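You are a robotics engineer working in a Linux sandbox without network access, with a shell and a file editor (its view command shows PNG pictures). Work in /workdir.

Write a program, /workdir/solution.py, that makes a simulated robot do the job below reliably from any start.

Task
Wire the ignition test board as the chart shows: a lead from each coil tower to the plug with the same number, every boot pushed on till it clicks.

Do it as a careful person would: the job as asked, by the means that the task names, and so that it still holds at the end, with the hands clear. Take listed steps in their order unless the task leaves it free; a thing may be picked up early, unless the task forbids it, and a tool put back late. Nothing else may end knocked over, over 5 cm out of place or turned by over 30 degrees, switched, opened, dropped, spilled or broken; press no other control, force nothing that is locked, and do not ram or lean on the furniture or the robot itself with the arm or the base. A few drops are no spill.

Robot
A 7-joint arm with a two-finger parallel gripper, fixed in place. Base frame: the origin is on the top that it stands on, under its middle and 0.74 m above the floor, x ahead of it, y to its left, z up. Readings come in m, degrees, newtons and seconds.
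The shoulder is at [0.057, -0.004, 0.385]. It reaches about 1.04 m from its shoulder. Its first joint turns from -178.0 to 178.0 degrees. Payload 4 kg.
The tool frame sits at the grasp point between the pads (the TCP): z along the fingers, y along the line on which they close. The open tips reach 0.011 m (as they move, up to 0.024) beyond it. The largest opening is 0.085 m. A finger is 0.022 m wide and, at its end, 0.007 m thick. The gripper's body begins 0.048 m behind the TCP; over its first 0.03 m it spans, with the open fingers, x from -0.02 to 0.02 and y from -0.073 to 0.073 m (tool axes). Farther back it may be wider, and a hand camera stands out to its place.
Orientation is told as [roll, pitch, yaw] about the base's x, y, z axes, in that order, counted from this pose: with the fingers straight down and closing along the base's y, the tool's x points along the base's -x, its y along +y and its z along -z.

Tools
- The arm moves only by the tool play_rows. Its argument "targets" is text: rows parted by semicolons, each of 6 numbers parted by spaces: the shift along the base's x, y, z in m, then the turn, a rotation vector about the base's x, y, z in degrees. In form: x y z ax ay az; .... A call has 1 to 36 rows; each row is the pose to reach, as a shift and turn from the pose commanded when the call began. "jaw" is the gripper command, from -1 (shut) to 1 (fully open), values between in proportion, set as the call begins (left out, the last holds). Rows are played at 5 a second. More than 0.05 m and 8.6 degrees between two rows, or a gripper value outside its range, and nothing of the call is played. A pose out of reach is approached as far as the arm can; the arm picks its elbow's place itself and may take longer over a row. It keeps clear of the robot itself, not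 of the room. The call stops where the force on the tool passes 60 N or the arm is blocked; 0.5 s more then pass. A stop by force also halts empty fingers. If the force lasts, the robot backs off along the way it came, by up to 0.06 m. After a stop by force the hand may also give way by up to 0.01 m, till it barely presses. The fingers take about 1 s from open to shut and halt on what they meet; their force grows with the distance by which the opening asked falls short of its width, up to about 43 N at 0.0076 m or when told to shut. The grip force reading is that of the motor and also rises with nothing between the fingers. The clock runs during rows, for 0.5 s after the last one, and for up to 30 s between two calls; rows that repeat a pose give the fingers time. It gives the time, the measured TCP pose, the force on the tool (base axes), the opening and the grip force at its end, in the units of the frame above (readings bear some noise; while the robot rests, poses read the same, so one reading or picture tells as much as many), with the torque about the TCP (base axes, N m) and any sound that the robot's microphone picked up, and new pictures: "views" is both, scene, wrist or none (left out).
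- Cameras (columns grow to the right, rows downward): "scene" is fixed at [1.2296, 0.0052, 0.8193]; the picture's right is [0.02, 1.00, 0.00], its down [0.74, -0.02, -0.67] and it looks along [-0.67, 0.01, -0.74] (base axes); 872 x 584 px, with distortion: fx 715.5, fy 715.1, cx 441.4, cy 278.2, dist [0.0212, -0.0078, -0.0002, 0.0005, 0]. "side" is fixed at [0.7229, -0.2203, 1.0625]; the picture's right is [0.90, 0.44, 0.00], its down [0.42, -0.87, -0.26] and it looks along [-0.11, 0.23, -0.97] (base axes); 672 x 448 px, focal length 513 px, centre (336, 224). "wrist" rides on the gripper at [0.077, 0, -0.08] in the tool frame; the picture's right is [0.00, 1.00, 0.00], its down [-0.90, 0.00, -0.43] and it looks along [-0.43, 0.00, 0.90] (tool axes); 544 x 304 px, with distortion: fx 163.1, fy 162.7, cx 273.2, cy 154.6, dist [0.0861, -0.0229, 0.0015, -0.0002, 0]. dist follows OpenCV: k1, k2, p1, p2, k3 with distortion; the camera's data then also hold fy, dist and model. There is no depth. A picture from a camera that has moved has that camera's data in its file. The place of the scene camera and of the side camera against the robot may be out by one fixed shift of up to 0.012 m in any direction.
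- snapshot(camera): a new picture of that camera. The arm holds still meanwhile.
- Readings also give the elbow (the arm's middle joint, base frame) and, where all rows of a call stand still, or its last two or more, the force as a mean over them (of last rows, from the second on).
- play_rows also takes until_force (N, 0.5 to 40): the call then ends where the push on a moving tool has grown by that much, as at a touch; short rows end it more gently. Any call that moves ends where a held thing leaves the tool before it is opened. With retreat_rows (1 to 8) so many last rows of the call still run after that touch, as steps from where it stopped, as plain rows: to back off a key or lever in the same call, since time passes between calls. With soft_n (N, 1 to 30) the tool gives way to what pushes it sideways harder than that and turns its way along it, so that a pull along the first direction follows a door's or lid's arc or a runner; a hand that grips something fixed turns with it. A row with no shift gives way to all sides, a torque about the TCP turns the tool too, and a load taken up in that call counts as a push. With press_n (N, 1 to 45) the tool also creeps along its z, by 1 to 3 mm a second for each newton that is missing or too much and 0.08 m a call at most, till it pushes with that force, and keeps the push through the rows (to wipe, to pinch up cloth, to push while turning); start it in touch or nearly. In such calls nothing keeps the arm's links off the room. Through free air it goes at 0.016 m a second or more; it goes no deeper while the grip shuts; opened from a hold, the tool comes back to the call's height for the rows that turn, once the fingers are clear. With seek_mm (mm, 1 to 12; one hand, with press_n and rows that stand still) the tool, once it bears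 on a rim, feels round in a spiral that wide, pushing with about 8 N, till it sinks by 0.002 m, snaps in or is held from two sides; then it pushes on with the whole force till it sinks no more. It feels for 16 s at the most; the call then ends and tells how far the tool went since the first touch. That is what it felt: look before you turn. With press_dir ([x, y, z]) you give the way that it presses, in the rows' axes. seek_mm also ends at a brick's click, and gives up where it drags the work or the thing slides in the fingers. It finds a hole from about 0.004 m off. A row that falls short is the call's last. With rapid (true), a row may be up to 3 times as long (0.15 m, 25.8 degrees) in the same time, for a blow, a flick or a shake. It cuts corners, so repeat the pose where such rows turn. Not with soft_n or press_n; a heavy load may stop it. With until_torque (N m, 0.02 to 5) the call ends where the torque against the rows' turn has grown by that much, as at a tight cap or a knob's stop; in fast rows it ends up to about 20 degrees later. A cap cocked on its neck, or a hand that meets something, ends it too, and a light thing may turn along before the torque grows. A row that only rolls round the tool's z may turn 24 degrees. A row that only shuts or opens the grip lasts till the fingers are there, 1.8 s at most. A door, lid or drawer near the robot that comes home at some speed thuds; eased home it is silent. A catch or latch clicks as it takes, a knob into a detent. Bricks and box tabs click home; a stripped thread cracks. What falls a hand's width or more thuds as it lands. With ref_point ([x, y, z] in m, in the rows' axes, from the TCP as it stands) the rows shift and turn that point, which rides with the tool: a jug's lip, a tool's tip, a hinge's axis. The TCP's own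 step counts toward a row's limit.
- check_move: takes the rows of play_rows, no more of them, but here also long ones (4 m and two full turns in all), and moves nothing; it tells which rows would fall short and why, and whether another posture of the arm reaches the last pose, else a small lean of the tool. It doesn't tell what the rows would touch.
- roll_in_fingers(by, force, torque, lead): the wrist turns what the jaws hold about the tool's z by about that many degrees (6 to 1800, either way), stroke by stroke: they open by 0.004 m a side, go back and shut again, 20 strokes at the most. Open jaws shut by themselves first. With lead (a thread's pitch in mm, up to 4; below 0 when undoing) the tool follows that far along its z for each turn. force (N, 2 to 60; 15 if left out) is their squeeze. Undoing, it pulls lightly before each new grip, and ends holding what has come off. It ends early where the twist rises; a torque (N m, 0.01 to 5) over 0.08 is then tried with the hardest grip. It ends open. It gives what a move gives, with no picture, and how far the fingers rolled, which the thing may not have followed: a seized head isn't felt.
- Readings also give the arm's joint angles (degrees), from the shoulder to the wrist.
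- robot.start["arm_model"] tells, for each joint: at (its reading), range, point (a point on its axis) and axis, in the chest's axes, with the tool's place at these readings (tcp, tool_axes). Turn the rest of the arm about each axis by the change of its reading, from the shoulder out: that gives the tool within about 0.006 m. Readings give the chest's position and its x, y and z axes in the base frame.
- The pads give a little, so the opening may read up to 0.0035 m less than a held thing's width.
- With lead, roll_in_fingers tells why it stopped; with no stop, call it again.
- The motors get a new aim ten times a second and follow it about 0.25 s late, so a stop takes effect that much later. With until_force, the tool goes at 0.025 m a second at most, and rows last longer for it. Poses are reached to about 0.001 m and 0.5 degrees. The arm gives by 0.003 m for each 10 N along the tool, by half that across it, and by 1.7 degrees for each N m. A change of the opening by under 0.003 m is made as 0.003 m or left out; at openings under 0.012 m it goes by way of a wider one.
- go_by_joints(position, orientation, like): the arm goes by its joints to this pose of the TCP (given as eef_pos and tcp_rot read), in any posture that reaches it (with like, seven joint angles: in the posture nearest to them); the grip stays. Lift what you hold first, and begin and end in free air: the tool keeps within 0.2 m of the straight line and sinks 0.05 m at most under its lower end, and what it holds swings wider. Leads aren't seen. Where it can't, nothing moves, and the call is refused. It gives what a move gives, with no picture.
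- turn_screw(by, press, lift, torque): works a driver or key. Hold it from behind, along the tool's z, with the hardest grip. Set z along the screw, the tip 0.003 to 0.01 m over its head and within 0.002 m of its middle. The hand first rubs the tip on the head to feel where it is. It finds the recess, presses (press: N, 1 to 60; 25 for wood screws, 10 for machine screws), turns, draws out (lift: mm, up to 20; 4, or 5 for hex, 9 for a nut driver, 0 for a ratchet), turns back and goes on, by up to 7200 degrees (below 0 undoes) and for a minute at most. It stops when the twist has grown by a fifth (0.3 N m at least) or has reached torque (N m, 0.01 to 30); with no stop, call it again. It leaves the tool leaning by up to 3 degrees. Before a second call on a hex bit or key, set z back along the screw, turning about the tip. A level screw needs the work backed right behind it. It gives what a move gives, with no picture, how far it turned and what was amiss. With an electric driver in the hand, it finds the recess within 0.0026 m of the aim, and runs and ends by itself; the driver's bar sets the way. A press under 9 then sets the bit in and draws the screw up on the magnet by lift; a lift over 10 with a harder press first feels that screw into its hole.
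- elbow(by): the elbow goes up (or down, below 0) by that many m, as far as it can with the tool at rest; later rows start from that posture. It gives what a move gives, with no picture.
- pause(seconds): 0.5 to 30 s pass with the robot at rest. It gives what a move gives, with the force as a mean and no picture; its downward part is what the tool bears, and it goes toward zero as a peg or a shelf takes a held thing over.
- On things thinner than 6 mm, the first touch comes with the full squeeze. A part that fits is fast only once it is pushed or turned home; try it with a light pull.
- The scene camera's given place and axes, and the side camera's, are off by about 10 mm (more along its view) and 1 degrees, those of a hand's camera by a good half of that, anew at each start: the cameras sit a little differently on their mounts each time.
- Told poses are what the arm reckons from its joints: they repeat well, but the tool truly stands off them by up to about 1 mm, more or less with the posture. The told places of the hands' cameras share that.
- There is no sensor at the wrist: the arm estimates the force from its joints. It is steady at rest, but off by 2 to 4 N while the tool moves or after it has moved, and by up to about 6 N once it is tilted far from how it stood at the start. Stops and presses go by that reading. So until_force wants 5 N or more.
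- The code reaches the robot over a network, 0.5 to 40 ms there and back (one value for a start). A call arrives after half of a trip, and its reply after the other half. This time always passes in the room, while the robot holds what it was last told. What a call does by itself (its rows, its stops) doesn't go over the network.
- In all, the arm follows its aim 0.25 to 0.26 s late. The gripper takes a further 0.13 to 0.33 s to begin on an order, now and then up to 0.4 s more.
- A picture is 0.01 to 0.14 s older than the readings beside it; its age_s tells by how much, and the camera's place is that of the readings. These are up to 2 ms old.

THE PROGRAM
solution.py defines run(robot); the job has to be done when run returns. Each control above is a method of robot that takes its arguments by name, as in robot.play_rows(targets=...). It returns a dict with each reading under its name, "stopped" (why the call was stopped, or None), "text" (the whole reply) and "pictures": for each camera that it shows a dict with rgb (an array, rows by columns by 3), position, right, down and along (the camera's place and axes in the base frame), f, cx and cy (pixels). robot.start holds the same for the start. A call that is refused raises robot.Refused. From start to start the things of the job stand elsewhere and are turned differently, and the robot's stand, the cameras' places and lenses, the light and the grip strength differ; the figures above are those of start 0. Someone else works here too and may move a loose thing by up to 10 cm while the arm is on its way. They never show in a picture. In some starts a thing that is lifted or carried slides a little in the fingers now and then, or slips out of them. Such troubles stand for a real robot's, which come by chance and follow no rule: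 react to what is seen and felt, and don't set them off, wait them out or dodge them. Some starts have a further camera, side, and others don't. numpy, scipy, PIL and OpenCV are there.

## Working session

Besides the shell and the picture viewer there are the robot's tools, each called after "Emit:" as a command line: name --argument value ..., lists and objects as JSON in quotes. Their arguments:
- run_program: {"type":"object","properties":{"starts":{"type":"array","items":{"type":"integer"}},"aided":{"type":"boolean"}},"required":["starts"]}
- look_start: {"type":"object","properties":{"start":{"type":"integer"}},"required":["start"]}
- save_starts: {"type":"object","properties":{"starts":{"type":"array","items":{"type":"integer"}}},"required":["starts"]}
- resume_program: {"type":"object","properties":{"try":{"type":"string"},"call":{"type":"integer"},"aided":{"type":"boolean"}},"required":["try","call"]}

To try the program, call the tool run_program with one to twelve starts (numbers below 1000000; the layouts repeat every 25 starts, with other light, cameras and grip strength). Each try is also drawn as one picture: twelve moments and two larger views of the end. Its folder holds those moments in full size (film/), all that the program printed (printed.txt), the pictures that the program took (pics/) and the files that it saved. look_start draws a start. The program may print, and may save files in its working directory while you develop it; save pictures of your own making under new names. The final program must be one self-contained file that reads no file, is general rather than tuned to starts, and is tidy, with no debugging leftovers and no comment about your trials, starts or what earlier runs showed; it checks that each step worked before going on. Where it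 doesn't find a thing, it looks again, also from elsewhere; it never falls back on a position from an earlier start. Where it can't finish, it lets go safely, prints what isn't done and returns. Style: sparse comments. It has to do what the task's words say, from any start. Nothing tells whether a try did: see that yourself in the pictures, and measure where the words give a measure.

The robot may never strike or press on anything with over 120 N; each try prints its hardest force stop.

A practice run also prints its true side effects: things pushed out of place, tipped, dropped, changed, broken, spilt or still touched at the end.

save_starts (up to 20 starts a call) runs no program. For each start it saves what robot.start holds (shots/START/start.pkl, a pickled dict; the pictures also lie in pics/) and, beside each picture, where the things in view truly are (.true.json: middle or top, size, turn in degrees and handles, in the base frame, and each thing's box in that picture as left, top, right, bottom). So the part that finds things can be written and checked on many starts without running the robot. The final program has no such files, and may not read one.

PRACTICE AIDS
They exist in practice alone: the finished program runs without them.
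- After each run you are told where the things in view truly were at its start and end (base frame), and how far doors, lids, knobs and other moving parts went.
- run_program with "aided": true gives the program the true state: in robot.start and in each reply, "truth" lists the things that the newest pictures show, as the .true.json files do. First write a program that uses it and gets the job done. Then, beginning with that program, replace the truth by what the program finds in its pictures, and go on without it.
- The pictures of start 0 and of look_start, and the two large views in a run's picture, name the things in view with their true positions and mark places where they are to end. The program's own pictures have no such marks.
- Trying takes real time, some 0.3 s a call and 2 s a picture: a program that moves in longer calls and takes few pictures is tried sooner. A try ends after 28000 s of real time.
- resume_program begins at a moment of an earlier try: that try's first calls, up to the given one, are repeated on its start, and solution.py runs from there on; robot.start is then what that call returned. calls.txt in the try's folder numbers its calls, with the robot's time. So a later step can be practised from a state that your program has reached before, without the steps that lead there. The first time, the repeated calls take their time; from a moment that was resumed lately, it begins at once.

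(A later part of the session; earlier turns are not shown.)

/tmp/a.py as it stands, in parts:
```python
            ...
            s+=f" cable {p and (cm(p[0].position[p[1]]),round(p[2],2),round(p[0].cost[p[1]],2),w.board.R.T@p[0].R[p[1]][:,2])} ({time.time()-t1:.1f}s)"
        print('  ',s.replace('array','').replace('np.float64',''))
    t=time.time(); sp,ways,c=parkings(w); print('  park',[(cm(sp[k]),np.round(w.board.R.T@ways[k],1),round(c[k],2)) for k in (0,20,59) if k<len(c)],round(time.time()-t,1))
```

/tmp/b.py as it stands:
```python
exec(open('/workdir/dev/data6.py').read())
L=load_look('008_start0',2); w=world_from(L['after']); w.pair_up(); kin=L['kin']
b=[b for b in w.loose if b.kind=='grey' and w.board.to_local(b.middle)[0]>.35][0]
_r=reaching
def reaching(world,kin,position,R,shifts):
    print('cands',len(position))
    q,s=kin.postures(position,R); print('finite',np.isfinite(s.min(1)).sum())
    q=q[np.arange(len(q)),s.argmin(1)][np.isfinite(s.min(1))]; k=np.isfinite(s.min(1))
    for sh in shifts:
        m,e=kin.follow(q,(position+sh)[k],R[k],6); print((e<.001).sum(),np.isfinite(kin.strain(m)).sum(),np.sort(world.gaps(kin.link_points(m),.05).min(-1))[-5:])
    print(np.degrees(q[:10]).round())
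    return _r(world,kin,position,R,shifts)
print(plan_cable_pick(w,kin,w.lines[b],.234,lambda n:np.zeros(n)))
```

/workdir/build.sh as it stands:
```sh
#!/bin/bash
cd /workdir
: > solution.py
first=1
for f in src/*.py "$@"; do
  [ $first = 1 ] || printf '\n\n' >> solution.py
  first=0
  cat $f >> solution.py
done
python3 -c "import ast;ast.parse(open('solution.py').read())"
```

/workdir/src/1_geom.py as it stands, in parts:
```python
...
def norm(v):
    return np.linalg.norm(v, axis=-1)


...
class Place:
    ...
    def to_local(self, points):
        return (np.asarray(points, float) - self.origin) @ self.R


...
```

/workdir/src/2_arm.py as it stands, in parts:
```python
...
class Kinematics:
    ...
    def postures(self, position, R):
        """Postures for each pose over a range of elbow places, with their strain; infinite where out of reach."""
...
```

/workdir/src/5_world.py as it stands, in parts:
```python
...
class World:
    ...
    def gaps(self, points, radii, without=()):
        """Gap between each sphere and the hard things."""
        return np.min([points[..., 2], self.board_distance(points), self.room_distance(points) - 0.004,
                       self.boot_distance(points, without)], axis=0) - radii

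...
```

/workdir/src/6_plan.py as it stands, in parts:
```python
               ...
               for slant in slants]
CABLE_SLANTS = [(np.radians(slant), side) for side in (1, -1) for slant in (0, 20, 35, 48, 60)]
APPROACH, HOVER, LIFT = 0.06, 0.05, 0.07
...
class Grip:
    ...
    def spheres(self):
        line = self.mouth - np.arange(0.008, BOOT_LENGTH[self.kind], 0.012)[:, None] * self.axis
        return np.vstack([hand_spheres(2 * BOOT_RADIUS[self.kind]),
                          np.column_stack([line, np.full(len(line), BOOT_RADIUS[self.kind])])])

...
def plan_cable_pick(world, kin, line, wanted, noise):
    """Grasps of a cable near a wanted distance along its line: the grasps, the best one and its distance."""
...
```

```bash
cd /workdir && cat >> /tmp/b.py <<'E'
def reaching(world,kin,position,R,shifts):
    reach=norm(position-kin.hand*R[...,2]-kin.shoulder); o=np.argsort(reach)[:6]
    q,s=kin.postures(position,R)
    print(kin.upper,kin.lower,kin.hand,reach[o],w.board.to_local(position[o]),R[o][...,2]@w.board.R,np.degrees(q[o,0]).round(),np.degrees(kin.low),np.degrees(kin.high))
    return _r(world,kin,position,R,shifts)
print(plan_cable_pick(w,kin,w.lines[b],.234,lambda n:np.zeros(n)))
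E
python3 /tmp/b.py | tail -19
```

```text
[]
None
0.4207242922623037 0.31442920931498086 0.30950000263802235 [0.741 0.758 0.758 0.758 0.769 0.769] [[ 0.41  -0.168  0.028]
 [ 0.408 -0.154  0.029]
 [ 0.412 -0.177  0.03 ]
 [ 0.412 -0.177  0.03 ]
 [ 0.41  -0.162  0.03 ]
 [ 0.41  -0.162  0.03 ]] [[ 0.356 -0.653 -0.668]
 [ 0.274 -0.67  -0.69 ]
 [ 0.333 -0.48  -0.812]
 [ 0.333 -0.48  -0.812]
 [ 0.27  -0.491 -0.829]
 [ 0.27  -0.491 -0.829]] [[ 32. 102.  -0.   0.  45.  51. -84.]
 [ 34. 101.  -0.   0.  45.  58. -90.]
 [ 27.  98.  -0.   0.  25.  55. -68.]
 [ 27.  98.  -0.   0.  26.  55. 112.]
 [ 29.  97.  -0.   0.  27.  60. 104.]
 [ 29.  97.  -0.   0.  27.  60. -76.]] [-175. -126. -175.    2. -175. -117. -175.] [175. 126. 175. 145. 175. 117. 175.]
None
```

```bash
cd /workdir && cat >> /tmp/b.py <<'E'
line=w.lines[b]; print(len(line), b in w.partner); print(np.round(cKDTree(w.cloud).query(line)[0]*1e3,1)); print(w.board.to_local(line[22:40:2]))
_c=crowding
def crowding(world,spheres,points,cable,without,least):
    g=world.gaps(points,spheres[:,3],without); y=w.board.to_local(points[:,0,0])[:,1]; k=y<-.2
    print(len(y),k.sum(),np.sort(g[k].min((1,2)))[-8:], g[k].min(1).argmin(1)[:30])
    return _c(world,spheres,points,cable,without,least)
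plan_cable_pick(w,kin,w.lines[b],.234,lambda n:np.zeros(n))
E
python3 /tmp/b.py | tail -36 | head -19
```

```text
 [ 34. 101.  -0.   0.  45.  58. -90.]
 [ 27.  98.  -0.   0.  25.  55. -68.]
 [ 27.  98.  -0.   0.  26.  55. 112.]
 [ 29.  97.  -0.   0.  27.  60. 104.]
 [ 29.  97.  -0.   0.  27.  60. -76.]] [-175. -126. -175.    2. -175. -117. -175.] [175. 126. 175. 145. 175. 117. 175.]
None
59 True
[3.6 0.8 0.7 0.9 0.8 0.9 0.4 1.  1.2 0.4 2.1 1.2 0.3 0.5 1.1 0.4 1.2 1.2 0.2 1.6 1.2 1.8 2.1 2.3 1.5 1.1 1.1 1.1 0.9 1.5 0.6 1.8 2.4 1.9 1.9 1.7 1.8 0.5 1.  1.6 1.2 1.2
 0.5 1.2 1.1 1.3 1.3 1.2 1.3 1.1 0.6 1.1 0.6 1.4 0.4 0.5 0.9 1.1 0.3]
[[ 0.43  -0.216  0.002]
 [ 0.426 -0.231  0.003]
 [ 0.415 -0.243  0.003]
 [ 0.401 -0.25   0.003]
 [ 0.385 -0.254  0.004]
 [ 0.37  -0.253  0.004]
 [ 0.357 -0.243  0.002]
 [ 0.348 -0.23   0.002]
 [ 0.344 -0.215  0.003]]
284 145 [0.001 0.001 0.001 0.001 0.001 0.001 0.001 0.001] [19 19  4  4  4 45 19 19 19 19 19  4  4  4 45 45 23 19 19 19 19  0 19  0  4  4  4 45 45 45]
```

```bash
cd /workdir && python3 - <<'E'
p='src/6_plan.py'; s=open(p).read()
s=s.replace('''CABLE_SLANTS = [(np.radians(slant), side) for side in (1, -1) for slant in (0, 20, 35, 48, 60)]''','''CABLE_SLANTS = [(side * np.radians(slant), side) for side in (1, -1) for slant in (-20, 0, 20, 35, 48, 60)]''')
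open(p,'w').write(s)
E
python3 /tmp/a.py 2>&1 | sed 's/array//g;s/np.float64//g' | grep -E 'cable|cov [01].[1-9]|cov 1' | cut -c1-190; ./build.sh dev/hooks.py; (nohup sh -c 'for i in $(seq 60); do sleep 30; uptime; free -m | sed -n 2p; top -bn1 | sed -n 8,12p; done' > /tmp/top.log 2>&1 &)
```

```text
(no output)
```

```bash
cd /workdir && python3 /tmp/a.py 2>&1 | sed 's/array//g;s/np.float64//g' | tail -8 | cut -c1-190
```

```text
Traceback (most recent call last):
  File "/tmp/a.py", line 9, in <module>
    s=f"{b.kind} {cm(b.middle)} cov {w.covered(w.lines[b]):.1f} cost {c:.2f} ({t1-t:.1f}s)"
                                     ~~~~~~~~~^^^^^^^^^^^^
  File "/workdir/src/5_world.py", line 76, in covered
    own, most = self.lines[boot], 0
                ~~~~~~~~~~^^^^^^
TypeError: unhashable type: 'numpy.nd'
```

```bash
cd /workdir && sed -i 's/w.covered(w.lines\[b\])/w.covered(b)/' /tmp/a.py; python3 /tmp/a.py 2>&1 | sed 's/array//g;s/np.float64//g' | grep -E 'cable|cov [01].[1-9]|cov 1|Err' | sed 's/gcost.*cable/cable/' | cut -c1-190
```

```text
   grey [24 -1  1] cov 0.0 cost 3.65 (0.2s) cable (([ 19, -24,   3]), (0.23), (0.11), ([ 0.677, -0.008, -0.736])) (0.5s)
   grey [39 -2  1] cov 0.0 cost inf (0.1s) cable (([ 34, -19,   2]), (0.3), (0.4), ([ 0.235, -0.799, -0.553])) (0.4s)
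   grey [-33  12   1] cov 0.0 cost 3.04 (0.2s) cable (([-31, -10,   3]), (0.23), (0.65), ([-0.712, -0.149, -0.687])) (0.5s)
   grey [-35   6   1] cov 0.0 cost 2.19 (0.2s) cable (([-36, -18,   2]), (0.25), (0.1), ([-0.767,  0.266, -0.585])) (0.5s)
   grey [-23   1   1] cov 0.0 cost 0.94 (0.3s) cable (([-28, -17,   3]), (0.3), (0.3), ([ 0.117, -0.686, -0.718])) (0.5s)
   grey [-19  -3   1] cov 0.0 cost 2.53 (0.2s) cable (([-18, -18,   3]), (0.14), (0.58), ([ 0.053, -0.293, -0.955])) (0.5s)
   grey [-35  14   1] cov 0.0 cost inf (0.0s) cable (([-28,  -8,   3]), (0.23), (0.72), ([-0.486, -0.314, -0.816])) (0.4s)
```

Emit:
run_program --starts '[0,4,7,8,12,17]' --aided true

```text
start 0: the program ran to its end; ended at 1605 s after 867 calls; force stops 0; side effects: ht plug on the floor; ht coil on the floor; picture: runs/009_start0/film.png
truly, at the start (base frame, m): ignition lead middle [0.303, -0.158, 0.005]; long plug boot middle [0.155, -0.14, 0.009], turned 74.0 degrees; short coil boot middle [0.185, -0.086, 0.011], turned 74.0 degrees; ignition lead middle [0.5, -0.133, 0.005]; long plug boot middle [0.352, -0.119, 0.009], turned 77.0 degrees; short coil boot middle [0.379, -0.063, 0.011], turned 77.0 degrees; ignition lead middle [0.738, 0.195, 0.005]; long plug boot middle [0.612, 0.28, 0.009], turned 41.0 degrees; short coil boot middle [0.666, 0.31, 0.011], turned 42.0 degrees; ignition lead middle [0.869, 0.303, 0.005]; long plug boot middle [0.73, 0.363, 0.009], turned 55.0 degrees; short coil boot middle [0.776, 0.405, 0.011], turned 55.0 degrees
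truly, at the end (base frame, m): ignition lead middle [0.481, 0.095, 0.205]; long plug boot middle [0.5, -0.011, 0.084], turned -77.0 degrees; short coil boot middle [0.491, 0.187, 0.084], turned -13.0 degrees; ignition lead middle [0.592, 0.089, 0.101]; long plug boot middle [0.549, 0.037, 0.084], turned 94.0 degrees; short coil boot middle [0.49, 0.105, 0.084], turned 37.0 degrees; ignition lead middle [0.612, -0.166, -0.735]; long plug boot middle [0.579, -0.334, -0.73], turned 151.0 degrees; short coil boot middle [0.454, -0.151, -0.729], turned 70.0 degrees; ignition lead middle [0.601, 0.151, 0.219]; long plug boot middle [0.648, 0.137, 0.084], turned 161.0 degrees; short coil boot middle [0.532, 0.147, 0.084], turned 30.0 degrees; wiring chart middle [0.401, 0.355, 0.133], turned 33.0 degrees
Not done: leads [3] are not wired.

start 4: the program ran to its end; ended at 1140 s after 615 calls; force stops 0; side effects: ht lead is still touched; picture: runs/009_start4/film.png
truly, at the start (base frame, m): ignition lead middle [0.329, -0.307, 0.005]; long plug boot middle [0.214, -0.209, 0.009], turned 38.0 degrees; short coil boot middle [0.269, -0.183, 0.011], turned 38.0 degrees; ignition lead middle [0.445, -0.223, 0.005]; long plug boot middle [0.323, -0.133, 0.009], turned 42.0 degrees; short coil boot middle [0.377, -0.103, 0.011], turned 42.0 degrees; ignition lead middle [0.804, 0.274, 0.005]; long plug boot middle [0.655, 0.299, 0.009], turned 69.0 degrees; short coil boot middle [0.689, 0.35, 0.011], turned 69.0 degrees; ignition lead middle [0.688, 0.37, 0.01]; long plug boot middle [0.602, 0.487, 0.009], turned 22.0 degrees; short coil boot middle [0.663, 0.497, 0.011], turned 23.0 degrees; wiring chart middle [0.28, 0.247, 0.133], turned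 53.0 degrees
truly, at the end (base frame, m): ignition lead middle [0.569, 0.158, 0.21]; long plug boot middle [0.599, 0.087, 0.088], turned -170.0 degrees; short coil boot middle [0.593, 0.112, 0.096], turned 150.0 degrees; ignition lead middle [0.5, 0.092, 0.218]; long plug boot middle [0.5, -0.011, 0.084], turned 55.0 degrees; short coil boot middle [0.491, 0.187, 0.084], turned 12.0 degrees; ignition lead middle [0.524, 0.077, 0.221]; long plug boot middle [0.549, 0.037, 0.084], turned 161.0 degrees; short coil boot middle [0.49, 0.104, 0.084], turned 51.0 degrees; ignition lead middle [0.611, 0.145, 0.21]; long plug boot middle [0.648, 0.136, 0.086], turned 105.0 degrees; short coil boot middle [0.532, 0.146, 0.087], turned -13.0 degrees; wiring chart middle [0.28, 0.247, 0.133], turned 53.0 degrees
Not done: leads [3] are not wired.

start 7: the program ran to its end; ended at 1946 s after 1062 calls; force stops 0; side effects: none; picture: runs/009_start7/film.png
truly, at the start (base frame, m): ignition lead middle [0.742, -0.45, 0.005]; long plug boot middle [0.679, -0.588, 0.009], turned 144.0 degrees; short coil boot middle [0.639, -0.541, 0.011], turned 144.0 degrees; ignition lead middle [0.7, -0.319, 0.005]; long plug boot middle [0.612, -0.442, 0.009], turned 133.0 degrees; short coil boot middle [0.581, -0.388, 0.011], turned 133.0 degrees; ignition lead middle [0.393, 0.03, 0.005]; long plug boot middle [0.323, -0.107, 0.009], turned 142.0 degrees; short coil boot middle [0.288, -0.055, 0.011], turned 142.0 degrees; ignition lead middle [0.39, 0.174, 0.005]; long plug boot middle [0.275, 0.081, 0.009], turned 116.0 degrees; short coil boot middle [0.262, 0.124, 0.011], turned 123.0 degrees; wiring chart middle [0.258, -0.342, 0.133], turned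 128.0 degrees
truly, at the end (base frame, m): ignition lead middle [0.579, -0.215, 0.212]; long plug boot middle [0.599, -0.159, 0.084], turned -1.0 degrees; short coil boot middle [0.532, -0.218, 0.084], turned 42.0 degrees; ignition lead middle [0.443, -0.084, 0.053]; long plug boot middle [0.325, -0.166, 0.017], turned -104.0 degrees; short coil boot middle [0.311, -0.061, 0.017], turned -131.0 degrees; ignition lead middle [0.481, -0.167, 0.095]; long plug boot middle [0.549, -0.109, 0.084], turned 122.0 degrees; short coil boot middle [0.491, -0.258, 0.084], turned 150.0 degrees; ignition lead middle [0.463, -0.083, 0.094]; long plug boot middle [0.5, -0.059, 0.084], turned -45.0 degrees; short coil boot middle [0.489, -0.175, 0.084], turned 12.0 degrees
Not done: leads [1] are not wired.

start 8: the program ran to its end; ended at 1000 s after 547 calls; force stops 0; side effects: none; picture: runs/009_start8/film.png
truly, at the start (base frame, m): ignition lead middle [0.739, -0.354, 0.005]; long plug boot middle [0.661, -0.483, 0.009], turned 137.0 degrees; short coil boot middle [0.626, -0.432, 0.011], turned 137.0 degrees; ignition lead middle [0.679, -0.229, 0.005]; long plug boot middle [0.618, -0.367, 0.009], turned 145.0 degrees; short coil boot middle [0.577, -0.322, 0.011], turned 145.0 degrees; ignition lead middle [0.321, 0.107, 0.005]; long plug boot middle [0.219, -0.004, 0.009], turned 126.0 degrees; short coil boot middle [0.195, 0.052, 0.011], turned 126.0 degrees; ignition lead middle [0.272, 0.216, 0.005]; long plug boot middle [0.175, 0.1, 0.009], turned 129.0 degrees; short coil boot middle [0.148, 0.156, 0.011], turned 129.0 degrees; wiring chart middle [0.315, -0.356, 0.133], turned 151.0 degrees
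truly, at the end (base frame, m): ignition lead middle [0.45, -0.027, 0.094]; long plug boot middle [0.478, -0.037, 0.084], turned -14.0 degrees; short coil boot middle [0.387, -0.044, 0.027], turned -111.0 degrees; ignition lead middle [0.503, -0.149, 0.204]; long plug boot middle [0.528, -0.087, 0.084], turned -14.0 degrees; short coil boot middle [0.461, -0.147, 0.084], turned 90.0 degrees; ignition lead middle [0.322, 0.101, 0.005]; long plug boot middle [0.219, -0.003, 0.009], turned 122.0 degrees; short coil boot middle [0.194, 0.044, 0.011], turned 124.0 degrees; ignition lead middle [0.261, 0.239, 0.005]; long plug boot middle [0.186, 0.112, 0.009], turned 137.0 degrees; short coil boot middle [0.152, 0.152, 0.011], turned 139.0 degrees; wiring chart middle [0.315, -0.356, 0.133], turned 151.0 degrees
Not done: leads [1, 3, 4] are not wired.

start 12: the program ran to its end; ended at 2750 s after 1489 calls; force stops 7, the hardest at 70 N; side effects: none; picture: runs/009_start12/film.png
truly, at the start (base frame, m): ignition lead middle [0.779, -0.401, 0.01]; long plug boot middle [0.78, -0.538, 0.013], turned 13.0 degrees; short coil boot middle [0.752, -0.534, 0.011], turned -19.0 degrees; ignition lead middle [0.749, -0.375, 0.009]; long plug boot middle [0.616, -0.443, 0.01], turned 105.0 degrees; short coil boot middle [0.611, -0.385, 0.012], turned 107.0 degrees; ignition lead middle [0.392, 0.047, 0.005]; long plug boot middle [0.339, -0.095, 0.009], turned 148.0 degrees; short coil boot middle [0.295, -0.052, 0.011], turned 148.0 degrees; ignition lead middle [0.297, 0.189, 0.005]; long plug boot middle [0.239, 0.05, 0.009], turned 146.0 degrees; short coil boot middle [0.197, 0.095, 0.011], turned 146.0 degrees
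truly, at the end (base frame, m): ignition lead middle [0.573, -0.197, 0.192]; long plug boot middle [0.55, -0.109, 0.084], turned 106.0 degrees; short coil boot middle [0.492, -0.258, 0.084], turned 113.0 degrees; ignition lead middle [0.563, -0.267, 0.136]; long plug boot middle [0.599, -0.157, 0.091], turned 20.0 degrees; short coil boot middle [0.532, -0.218, 0.084], turned -67.0 degrees; ignition lead middle [0.538, -0.204, 0.219]; long plug boot middle [0.647, -0.207, 0.084], turned 157.0 degrees; short coil boot middle [0.449, -0.216, 0.084], turned -129.0 degrees; ignition lead middle [0.493, -0.133, 0.217]; long plug boot middle [0.5, -0.06, 0.084], turned 22.0 degrees; short coil boot middle [0.489, -0.175, 0.084], turned 10.0 degrees; wiring chart middle [0.235, -0.298, 0.133], turned 124.0 degrees
All four leads are on and have clicked.

start 17: the program ran to its end; ended at 864 s after 455 calls; force stops 0; side effects: none; picture: runs/009_start17/film.png
truly, at the start (base frame, m): ignition lead middle [0.27, -0.279, 0.005]; long plug boot middle [0.177, -0.161, 0.009], turned 26.0 degrees; short coil boot middle [0.236, -0.146, 0.011], turned 26.0 degrees; ignition lead middle [0.387, -0.102, 0.005]; long plug boot middle [0.272, -0.004, 0.009], turned 38.0 degrees; short coil boot middle [0.328, 0.022, 0.011], turned 38.0 degrees; ignition lead middle [0.693, 0.236, 0.005]; long plug boot middle [0.584, 0.346, 0.009], turned 14.0 degrees; short coil boot middle [0.646, 0.347, 0.011], turned 14.0 degrees; ignition lead middle [0.811, 0.36, 0.005]; long plug boot middle [0.703, 0.465, 0.009], turned 34.0 degrees; short coil boot middle [0.76, 0.488, 0.011], turned 34.0 degrees; wiring chart middle [0.287, 0.274, 0.133], turned 46.0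 degrees
truly, at the end (base frame, m): ignition lead middle [0.536, 0.1, 0.207]; long plug boot middle [0.5, -0.011, 0.084], turned 169.0 degrees; short coil boot middle [0.491, 0.187, 0.084], turned 61.0 degrees; ignition lead middle [0.55, 0.081, 0.216]; long plug boot middle [0.549, 0.038, 0.084], turned 62.0 degrees; short coil boot middle [0.489, 0.104, 0.084], turned 42.0 degrees; ignition lead middle [0.652, 0.123, 0.107]; long plug boot middle [0.649, 0.137, 0.084], turned -6.0 degrees; short coil boot middle [0.532, 0.147, 0.084], turned -2.0 degrees; ignition lead middle [0.534, 0.117, 0.219]; long plug boot middle [0.599, 0.087, 0.084], turned -141.0 degrees; short coil boot middle [0.449, 0.145, 0.084], turned -107.0 degrees
All four leads are on and have clicked.
```

```bash
cd /workdir; sed -n 60,75p /tmp/top.log | cut -c1-100; cut -c1-200 runs/009_start17/log.txt | grep -v plan_pick
```

```text
    2 root      20   0       0      0      0 S   0.0   0.0   0:00.00 kthreadd
    3 root      20   0       0      0      0 S   0.0   0.0   0:00.00 pool_work+
    4 root       0 -20       0      0      0 I   0.0   0.0   0:00.00 kworker/R+
    5 root       0 -20       0      0      0 I   0.0   0.0   0:00.00 kworker/R+
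 16:36:45 up  1:35,  0 users,  load average: 0.82, 0.47, 0.22
Mem:            3984        1005        2758          13         442        2978
 2827 agent     20   0  564616 176016  60736 S  59.5   4.3   0:13.71 python3.13
 2789 agent     20   0   19880  16180   8720 S   5.0   0.4   0:00.43 python3.13
    1 root      10 -10   73252  19956  10132 S   0.0   0.5   0:15.85 process_a+
    2 root      20   0       0      0      0 S   0.0   0.0   0:00.00 kthreadd
    3 root      20   0       0      0      0 S   0.0   0.0   0:00.00 pool_work+
 16:37:15 up  1:36,  0 users,  load average: 0.62, 0.45, 0.22
Mem:            3984         968        2764          13         474        3016
    1 root      10 -10   72924  19628  10132 S   5.0   0.5   0:16.03 process_a+
  439 root      20   0   19900  14236   5548 S   5.0   0.3   0:16.20 python3.13
    2 root      20   0       0      0      0 S   0.0   0.0   0:00.00 kthreadd
look 1 #31 t44/60/6 n6: b[-44  1  1]1.15P b[-26  5  1]1.12P g[-20  3  1]0.85P g[-39 -3  1]0.85P
   ! 35 go_by_joints  None []  [0.6594, 0.3025, 0.1422] [1.0, -0.5, 0.4] 0.0851
   ! 38 go_by_joints  None []  [0.6775, 0.4116, 0.1203] [0.0, -2.0, 0.8] 0.0851
   ! 43 go_by_joints  None []  [0.6701, 0.1863, 0.1432] [0.7, -0.3, 0.8] 0.0851
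look 2 #48 t84/105/9 n6: b[38 7 1]1.16P b[21 7 1]1.09P g[25 3 1]0.81P g[43 5 1]0.79P b[-44  1  1]1.15P b[-26  5  1]1.12P g[-20  3  1]0.85P g[-39 -3  1]0.85P
start_lead 4 #48 t84/105/9 setbacks 0
park b[38 7 1] #48 t84/106/9 setbacks 0
look 3 #58 t99/118/12 n5: b[37 7 1]0.90P g[43 5 1]0.80P b[-44  1  1]1.15P b[-26  5  1]1.12P b[21 7 1]1.09P g[-20  3  1]0.85P g[-39 -3  1]0.85P g[25 3 1]0.81P
    plan_cable_pick -> (G 25 0.23)
  take cost 0.34 at [34 -17  3] z[ 0.679 -0.1   -0.727] y[-0.145 -0.989  0.   ] place 9 shape 4
   ! 61 go_by_joints  None []  [0.8172, 0.2456, 0.0697] [0.4, 0.8, 0.5] 0.0232
  take -> True #65 t122/132/12 w 0.0056 q [ 24.  72.  26.  60. -89.  32.  87.]
    plan_laying -> (<49> 4)
   ! 67 go_by_joints  None []  [0.6596, 0.1403, 0.3466] [1.0, 0.0, 0.0] 0.0056
   ! 69 go_by_joints  None []  [0.3405, -0.0758, 0.347] [1.2, -0.7, -0.8] 0.0059
    way carry -> True [34 -17 10] [32 -17 29] [18 -14 35] [ 4 -11 35] [-10 -8 35] [-24 -5 34] [-26 -5 35] w 0.0059 #69 t136/149/12
  move_by_cable -> True #74 t146/162/12 w 0.0248 q [-83.  47. -37. 116.  53.  34.  -6.]
   ! 81 go_by_joints  None []  [0.2805, -0.2001, 0.1254] [1.4, 0.0, 0.7] 0.0851
look 4 #88 t168/180/17 n6: b[-44  1  1]1.14P b[-38  4  1]1.14P b[-26  5  1]1.14P g[-39 -3  1]0.88P g[-20  3  1]0.88P g[-35  0  1]0.84P b[21 7 1]1.09P g[25 3 1]0.81P
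start_lead 4 #88 t168/180/17 setbacks 0
   ! 94 go_by_joints  None []  [0.6361, 0.2044, 0.1005] [1.0, 0.1, 0.4] 0.0851
look 5 #97 t185/193/19 n4: b[21 7 1]1.14P g[25 4 1]0.83P b[-44  1  1]1.14P b[-38  4  1]1.14P b[-26  5  1]1.14P g[-39 -3  1]0.88P g[-20  3  1]0.88P g[-35  0  1]0.84P
fit g[25 4 1] (grey 4) #97 t185/193/19 setbacks 0
  take cost 0.26 at [25 3 3] z[ 0.284  0.484 -0.827] y[ 0.862 -0.507 -0.001] place 1 shape 2
  take -> True #104 t198/203/20 w 0.0148 q [  6.  72. -24.  56. -14.  55.  99.]
    plan_first_carry -> (<49> [-11 -11 25] 0.00 [-19 -5  0])
    way carry -> True [24 3 10] [23 3 25] [15 0 30] [7 -4 30] [-1 -7 31] [-9 -10 37] [-11 -11 38] w 0.0148 #106 t204/212/20
  push_on hand z[-0.582 -0.576 -0.574] bend[-0.704  0.71  -0.   ]
   ! 111 play_rows {'targets': 15, 'until_force': 20} stopped in row 15: the force on the tool changed b ['heard: snap']  [0.5311, 0.1652, 0.0917] [1.3, 0.7, 1.5] 0.0223
  push_on -> True #111 t214/229/20 w 0.0223 q [44. 75.  6. 60. 33. 87. 35.]
look 6 #127 t234/249/24 n6: b[-26  5  1]1.08P g[-20  2  1]0.83P g[-35  0  2]0.78P b[5 -7 4]0.70S g[-37 -2  4]0.67 b[-44  1  1]1.14P b[-38  4  1]1.14P g[-39 -3  1]0.88P
  fit -> True #127 t234/249/24 w 0.0851 q [ 18.  43.   5.  48.  -2. 101.  63.]
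finish_lead g[3 -3 8] (black 4) #127 t234/249/24 setbacks 0
look 7 #135 t250/261/27 n4: b[-25  5  1]0.85 b[5 -7 4]0.80S g[-20  2  1]0.77 b[-44  1  1]1.14P b[-38  4  1]1.14P g[-39 -3  1]0.88P g[-35  0  2]0.78P g[-37 -2  4]0.67
fit b[5 -7 4] (black 4) g[3 -3 8] #135 t250/261/27 setbacks 0
  take cost 1.76 at [3 -8 7] z[ 0.58   0.459 -0.673] y[-0.795  0.141 -0.59 ] place 2 shape 4
  take -> True #142 t266/272/27 w 0.0121 q [-10.  56.   7.  97. -66.  61.  22.]
    plan_second_carry -> (<49> 3.35)
    way carry -> True [3 -8 14] [4 -8 31] [5 -9 37] [ 7 -10 37] [ 8 -11 37] [ 9 -12 32] [10 -13 16] w 0.0164 #144 t272/282/28
  push_on hand z[ 0.338  0.514 -0.788] bend[-0.634 -0.773 -0.   ]
   ! 147 play_rows {'targets': 20, 'until_force': 20} stopped in row 20: the force on the tool changed b ['heard: snap']  [0.6515, 0.1209, 0.1106] [1.2, -0.8, 2.0] 0.018
  push_on -> True #147 t277/291/28 w 0.018 q [  2.  67.  18.  62. -54.  77. -45.]
look 8 #163 t297/312/31 n6: b[-44  1  1]1.14P b[-38  4  1]1.14P g[-39 -3  1]0.88P b[-25  5  1]0.85 g[-35  0  2]0.78P g[-20  2  1]0.77 g[-37 -2  4]0.67
  fit -> True #163 t297/312/31 w 0.0851 q [-37.  32.   6.  96. -43.  74.  32.]
start_lead 2 #163 t297/312/31 setbacks 0
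look 9 #171 t311/324/35 n4: b[-26  5  1]1.12P b[-38  4  1]1.11P b[-44  1  1]1.10P g[-39 -3  1]0.87P g[-35  0  1]0.82P g[-20  3  1]0.80P
look 10 #184 t339/345/40 n6: b[-44  1  1]1.15P b[-26  5  1]1.06P b[-38  4  1]1.05P g[-39 -3  1]0.86P g[-35  0  1]0.86P g[-20  3  1]0.84P
start_lead 2 #184 t339/345/40 setbacks 1
look 11 #192 t354/357/44 n4: b[-26  5  1]1.17P b[-44  0  1]1.09P b[-37  4  1]1.02P g[-20  3  1]0.87P g[-35  0  2]0.86P g[-39 -3  1]0.80P
fit g[-20  3  1] (grey 2) #192 t354/357/44 setbacks 1
  take cost 1.03 at [-20  1  3] z[-0.052  0.734 -0.677] y[ 0.97  -0.124 -0.209] place 1 shape 3
  take -> True #200 t371/368/44 w 0.014 q [-45.  72. -46.  99.  21.  67. 113.]
    plan_first_carry -> (<49> [-9 -4 26] 0.42 [-20 -4  0])
   ! 203 go_by_joints  None []  [0.4528, 0.0504, 0.3881] [0.2, -0.6, -0.8] 0.014
    way carry -> True [-20  1 10] [-18  0 26] [-17 -1 30] [-15 -1 30] [-13 -2 30] [-11 -3 34] [-9 -4 39] w 0.014 #203 t380/381/45
  push_on hand z[-0.257 -0.659 -0.707] bend[-0.987  0.161 -0.   ]
   ! 208 play_rows {'targets': 14, 'until_force': 20} stopped in row 14: the force on the tool changed b ['heard: snap']  [0.4815, 0.1215, 0.0997] [-0.1, -1.0, 2.6] 0.0212
  push_on -> True #208 t389/394/45 w 0.0212 q [ 44.  58.  -1. 102.  55.  56.  23.]
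look 12 #224 t412/413/49 n6: b[-44  0  1]1.09P b[-37  4  1]1.02P g[-35  0  2]0.86P g[-39 -3  1]0.80P
  fit -> True #224 t412/413/49 w 0.0848 q [ 22.   7.  10. 109.  -0.  63.  44.]
finish_lead g[-3 -3 8] (black 2) #224 t412/413/49 setbacks 0
look 13 #236 t429/430/54 n6: b[-17 -11  4]1.08S g[-35  0  1]0.88 g[-38 -3  2]0.78 b[ 6 -18 17]0.70 b[11 -20 15]0.69 b[-44  0  1]1.09P g[-39 -3  1]0.80P
fit b[-17 -11  4] (black 2) g[-3 -3 8] #236 t429/430/54 setbacks 0
  take cost 0.01 at [-18 -11  5] z[ 0.369  0.49  -0.79 ] y[-0.556  0.797  0.234] place 1 shape 2
   ! 240 go_by_joints  None []  [0.4487, -0.0984, 0.0931] [0.5, 1.4, 0.2] 0.0337
  take -> True #245 t454/445/55 w 0.0124 q [-30.  53.   2. 100. -35.  59. -46.]
    plan_second_carry -> (<49> 2.93)
    way carry -> True [-18 -11 12] [-19 -15 31] [-18 -16 37] [-16 -16 37] [-15 -16 37] [-11 -16 31] [-4 -12 14] w 0.016 #247 t460/454/55
  push_on hand z[ 0.689  0.442 -0.574] bend[ 0.058  0.998 -0.   ]
   ! 250 play_rows {'targets': 19, 'until_force': 20} stopped in row 19: the force on the tool changed b ['heard: snap']  [0.5472, 0.0277, 0.0882] [0.1, 1.0, 2.4] 0.0187
  push_on -> True #250 t465/463/55 w 0.0187 q [-32.  66.  -8.  95. -58.  57. -25.]
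look 14 #266 t487/483/59 n6: b[-44  0  1]1.09P g[-35  0  1]0.88 g[-39 -3  1]0.80P g[-38 -3  2]0.78
  fit -> True #266 t487/483/59 w 0.0851 q [  49.   71.    9.   32.   16.  104. -100.]
start_lead 1 #266 t487/483/59 setbacks 0
   ! 269 go_by_joints  None []  [0.2062, -0.2217, 0.0838] [0.1, 1.1, 1.0] 0.0851
look 15 #276 t511/499/62 n4: b[-38  4  1]1.01 b[-44  1  1]0.99P g[-39 -3  1]0.72P
fit b[-44  1  1] (black 1) #276 t511/499/62 setbacks 0
  take cost 0.77 at [-44 -1  3] z[ 0.132  0.387 -0.913] y[-0.945  0.326  0.001] place 2 shape 7
   ! 279 go_by_joints  None []  [0.194, -0.1942, 0.0831] [0.5, 0.2, 0.4] 0.0344
  take -> True #284 t527/512/62 w 0.0124 q [-43.  44.  20. 129. -26.  36.  22.]
    plan_first_carry -> (<49> [-20 -13 22] 0.00 [-26 -5  0])
    way carry -> True [-44 -1 10] [-52 -1 25] [-50 -4 30] [-44 -7 30] [-39 -10 30] [-30 -13 34] [-20 -13 35] w 0.0124 #286 t537/528/62
  push_on hand z[ 0.644  0.637 -0.423] bend[-0.704  0.71   0.   ]
   ! 291 play_rows {'targets': 19, 'until_force': 20} stopped in row 17: the force on the tool changed b []  [0.5002, -0.0291, 0.1054] [1.9, 2.5, 0.9] 0.0187
   ! 292 play_rows {'targets': 9, 'until_force': 30} stopped in row 9: the force on the tool changed by ['heard: snap']  [0.5001, -0.0301, 0.0977] [1.6, 0.9, 1.4] 0.0184
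  push_on -> True #292 t548/546/62 w 0.0184 q [-47.  76. -20.  80. -32.  72. 148.]
   ! 304 go_by_joints  None []  [0.3141, -0.1455, 0.254] [0.1, 1.2, -0.9] 0.0851
look 16 #309 t573/568/67 n6: b[-37  4  1]1.08P g[-31  1  1]0.82P g[-14 -2  3]0.77S
  fit -> True #309 t573/568/67 w 0.0851 q [ 17.  24. -41. 102.  47.  87.  28.]
finish_lead b[-10 -12  8] (grey 1) #309 t573/568/67 setbacks 0
   ! 313 go_by_joints  None []  [0.3451, -0.0447, 0.0989] [1.7, 0.9, 0.1] 0.0851
   ! 319 go_by_joints  None []  [0.3855, 0.0791, 0.1468] [0.8, -1.5, 0.9] 0.0851
look 17 #320 t600/587/71 n4: b[-37  4  1]1.08 b[-35  3  2]0.86P g[-31  1  1]0.86P b[-35  1  3]0.74 g[-14 -2  4]0.71S
fit g[-14 -2  4] (grey 1) b[-10 -12  8] #320 t600/587/71 setbacks 0
  take cost 0.38 at [-14 -1  4] z[-0.156 -0.577 -0.802] y[ 0.549  0.624 -0.556] place 0 shape 4
  take -> True #327 t616/599/72 w 0.0148 q [ 30.  47. -12. 132.  82.  46.  68.]
    plan_second_carry -> (<49> 0.21)
    way carry -> True [-14 -1 11] [-14 -1 31] [-10  0 37] [-5 1 37] [-1 2 37] [3 4 31] [4 4 14] w 0.0148 #329 t624/614/72
  push_on hand z[-0.338 -0.514 -0.788] bend[-0.894 -0.449 -0.   ]
   ! 332 play_rows {'targets': 14, 'until_force': 20} stopped in row 14: the force on the tool changed b ['heard: snap']  [0.4885, 0.1992, 0.0907] [1.1, -0.4, 2.1] 0.0216
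  push_on -> True #332 t628/622/72 w 0.0216 q [41. 61. -7. 84. 41. 66. 29.]
look 18 #350 t658/647/76 n6: b[-37  4  1]1.08 b[-35  3  2]0.86P g[-31  1  1]0.86P b[-35  1  3]0.74
  fit -> True #350 t658/647/76 w 0.0848 q [-42.  20.  26. 121. -45.  69. -77.]
start_lead 3 #350 t658/647/76 setbacks 0
look 19 #360 t680/665/79 n4: b[-37  4  1]1.12 g[-31  1  1]0.82
   ! 371 go_by_joints  None []  [0.299, 0.0659, 0.1347] [0.4, 0.2, 0.9] 0.0848
look 20 #375 t709/688/82 n6: b[-37  5  1]1.17P g[-31  1  1]0.82P
start_lead 3 #375 t709/688/82 setbacks 1
look 21 #383 t722/700/85 n4: b[-37  5  1]1.14P g[-31  1  1]0.73P g[-15 19 19]0.66
fit b[-37  5  1] (black 3) #383 t722/700/85 setbacks 1
  take cost 0.97 at [-37  3  3] z[ 0.328  0.707 -0.627] y[ 0.907 -0.422 -0.001] place 1 shape 4
  take -> True #390 t738/714/86 w 0.0124 q [-78.  66. -32. 114.  15.  58. 145.]
    plan_first_carry -> (<49> [-14 -17 23] 3.77 [-23 -14  0])
    way carry -> True [-38  3  9] [-43  0 26] [-42 -4 30] [-38 -7 30] [-34 -11 30] [-27 -14 31] [-14 -17 36] w 0.0124 #392 t746/729/86
  push_on hand z[ 0.1    0.608 -0.788] bend[-0.987  0.161  0.   ]
   ! 397 play_rows {'targets': 19, 'until_force': 20} stopped in row 19: the force on the tool changed b ['heard: snap']  [0.6081, 0.0746, 0.1005] [-0.4, 0.2, 2.4] 0.0187
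  push_on -> True #397 t757/751/86 w 0.0187 q [ -6.  72.   3.  51. -30.  87. -36.]
look 22 #413 t777/772/90 n6: g[-17 -13  3]0.67S g[-15 19 19]0.66
  fit -> True #413 t777/772/90 w 0.0851 q [ 49.  22.  -6. 112.  28.  64. -34.]
finish_lead b[ 3 -12  8] (grey 3) #413 t777/772/90 setbacks 0
look 23 #422 t792/785/93 n4: g[-17 -13  3]0.73S g[-10 -8 13]0.69 g[-15 19 19]0.66
fit g[-17 -13  3] (grey 3) b[ 3 -12  8] #422 t792/785/93 setbacks 0
  take cost 0.55 at [-18 -12  3] z[ 0.826 -0.137 -0.547] y[-0.163 -0.987  0.   ] place 1 shape 5
   ! 426 go_by_joints  None []  [0.3936, -0.0651, 0.2497] [0.1, -0.5, 2.2] 0.0373
  take -> True #432 t817/802/94 w 0.0144 q [ -51.   64.    1.  133. -103.   60. -161.]
    plan_second_carry -> (<49> 5.65)
    way carry -> True [-18 -12 10] [-23 -9 19] [-23 -7 22] [-21 -5 22] [-19 -3 22] [-14 -1 20] [-4 3 13] w 0.0144 #433 t821/808/94
  push_on hand z[ 0.985  0.15  -0.087] bend[-0.151  0.988  0.   ]
   ! 436 play_rows {'targets': 14, 'until_force': 20} stopped in row 14: the force on the tool changed b ['heard: snap']  [0.4408, 0.1346, 0.0832] [1.3, -0.3, 3.7] 0.022
  push_on -> True #436 t825/816/94 w 0.022 q [ -45.   96.  -13.  123.  -93.   70. -141.]
   ! 442 go_by_joints  None []  [0.3328, -0.0555, 0.31] [0.3, 0.3, 0.5] 0.0328
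look 24 #455 t864/845/98 n6: 
  fit -> True #455 t864/845/98 w 0.0851 q [-41.  66.   1.  66. -48.  86. 129.]
END #455 t864/845/98 [('black', 1), ('black', 2), ('black', 3), ('black', 4), ('grey', 1), ('grey', 2), ('grey', 3), ('grey', 4)]
```

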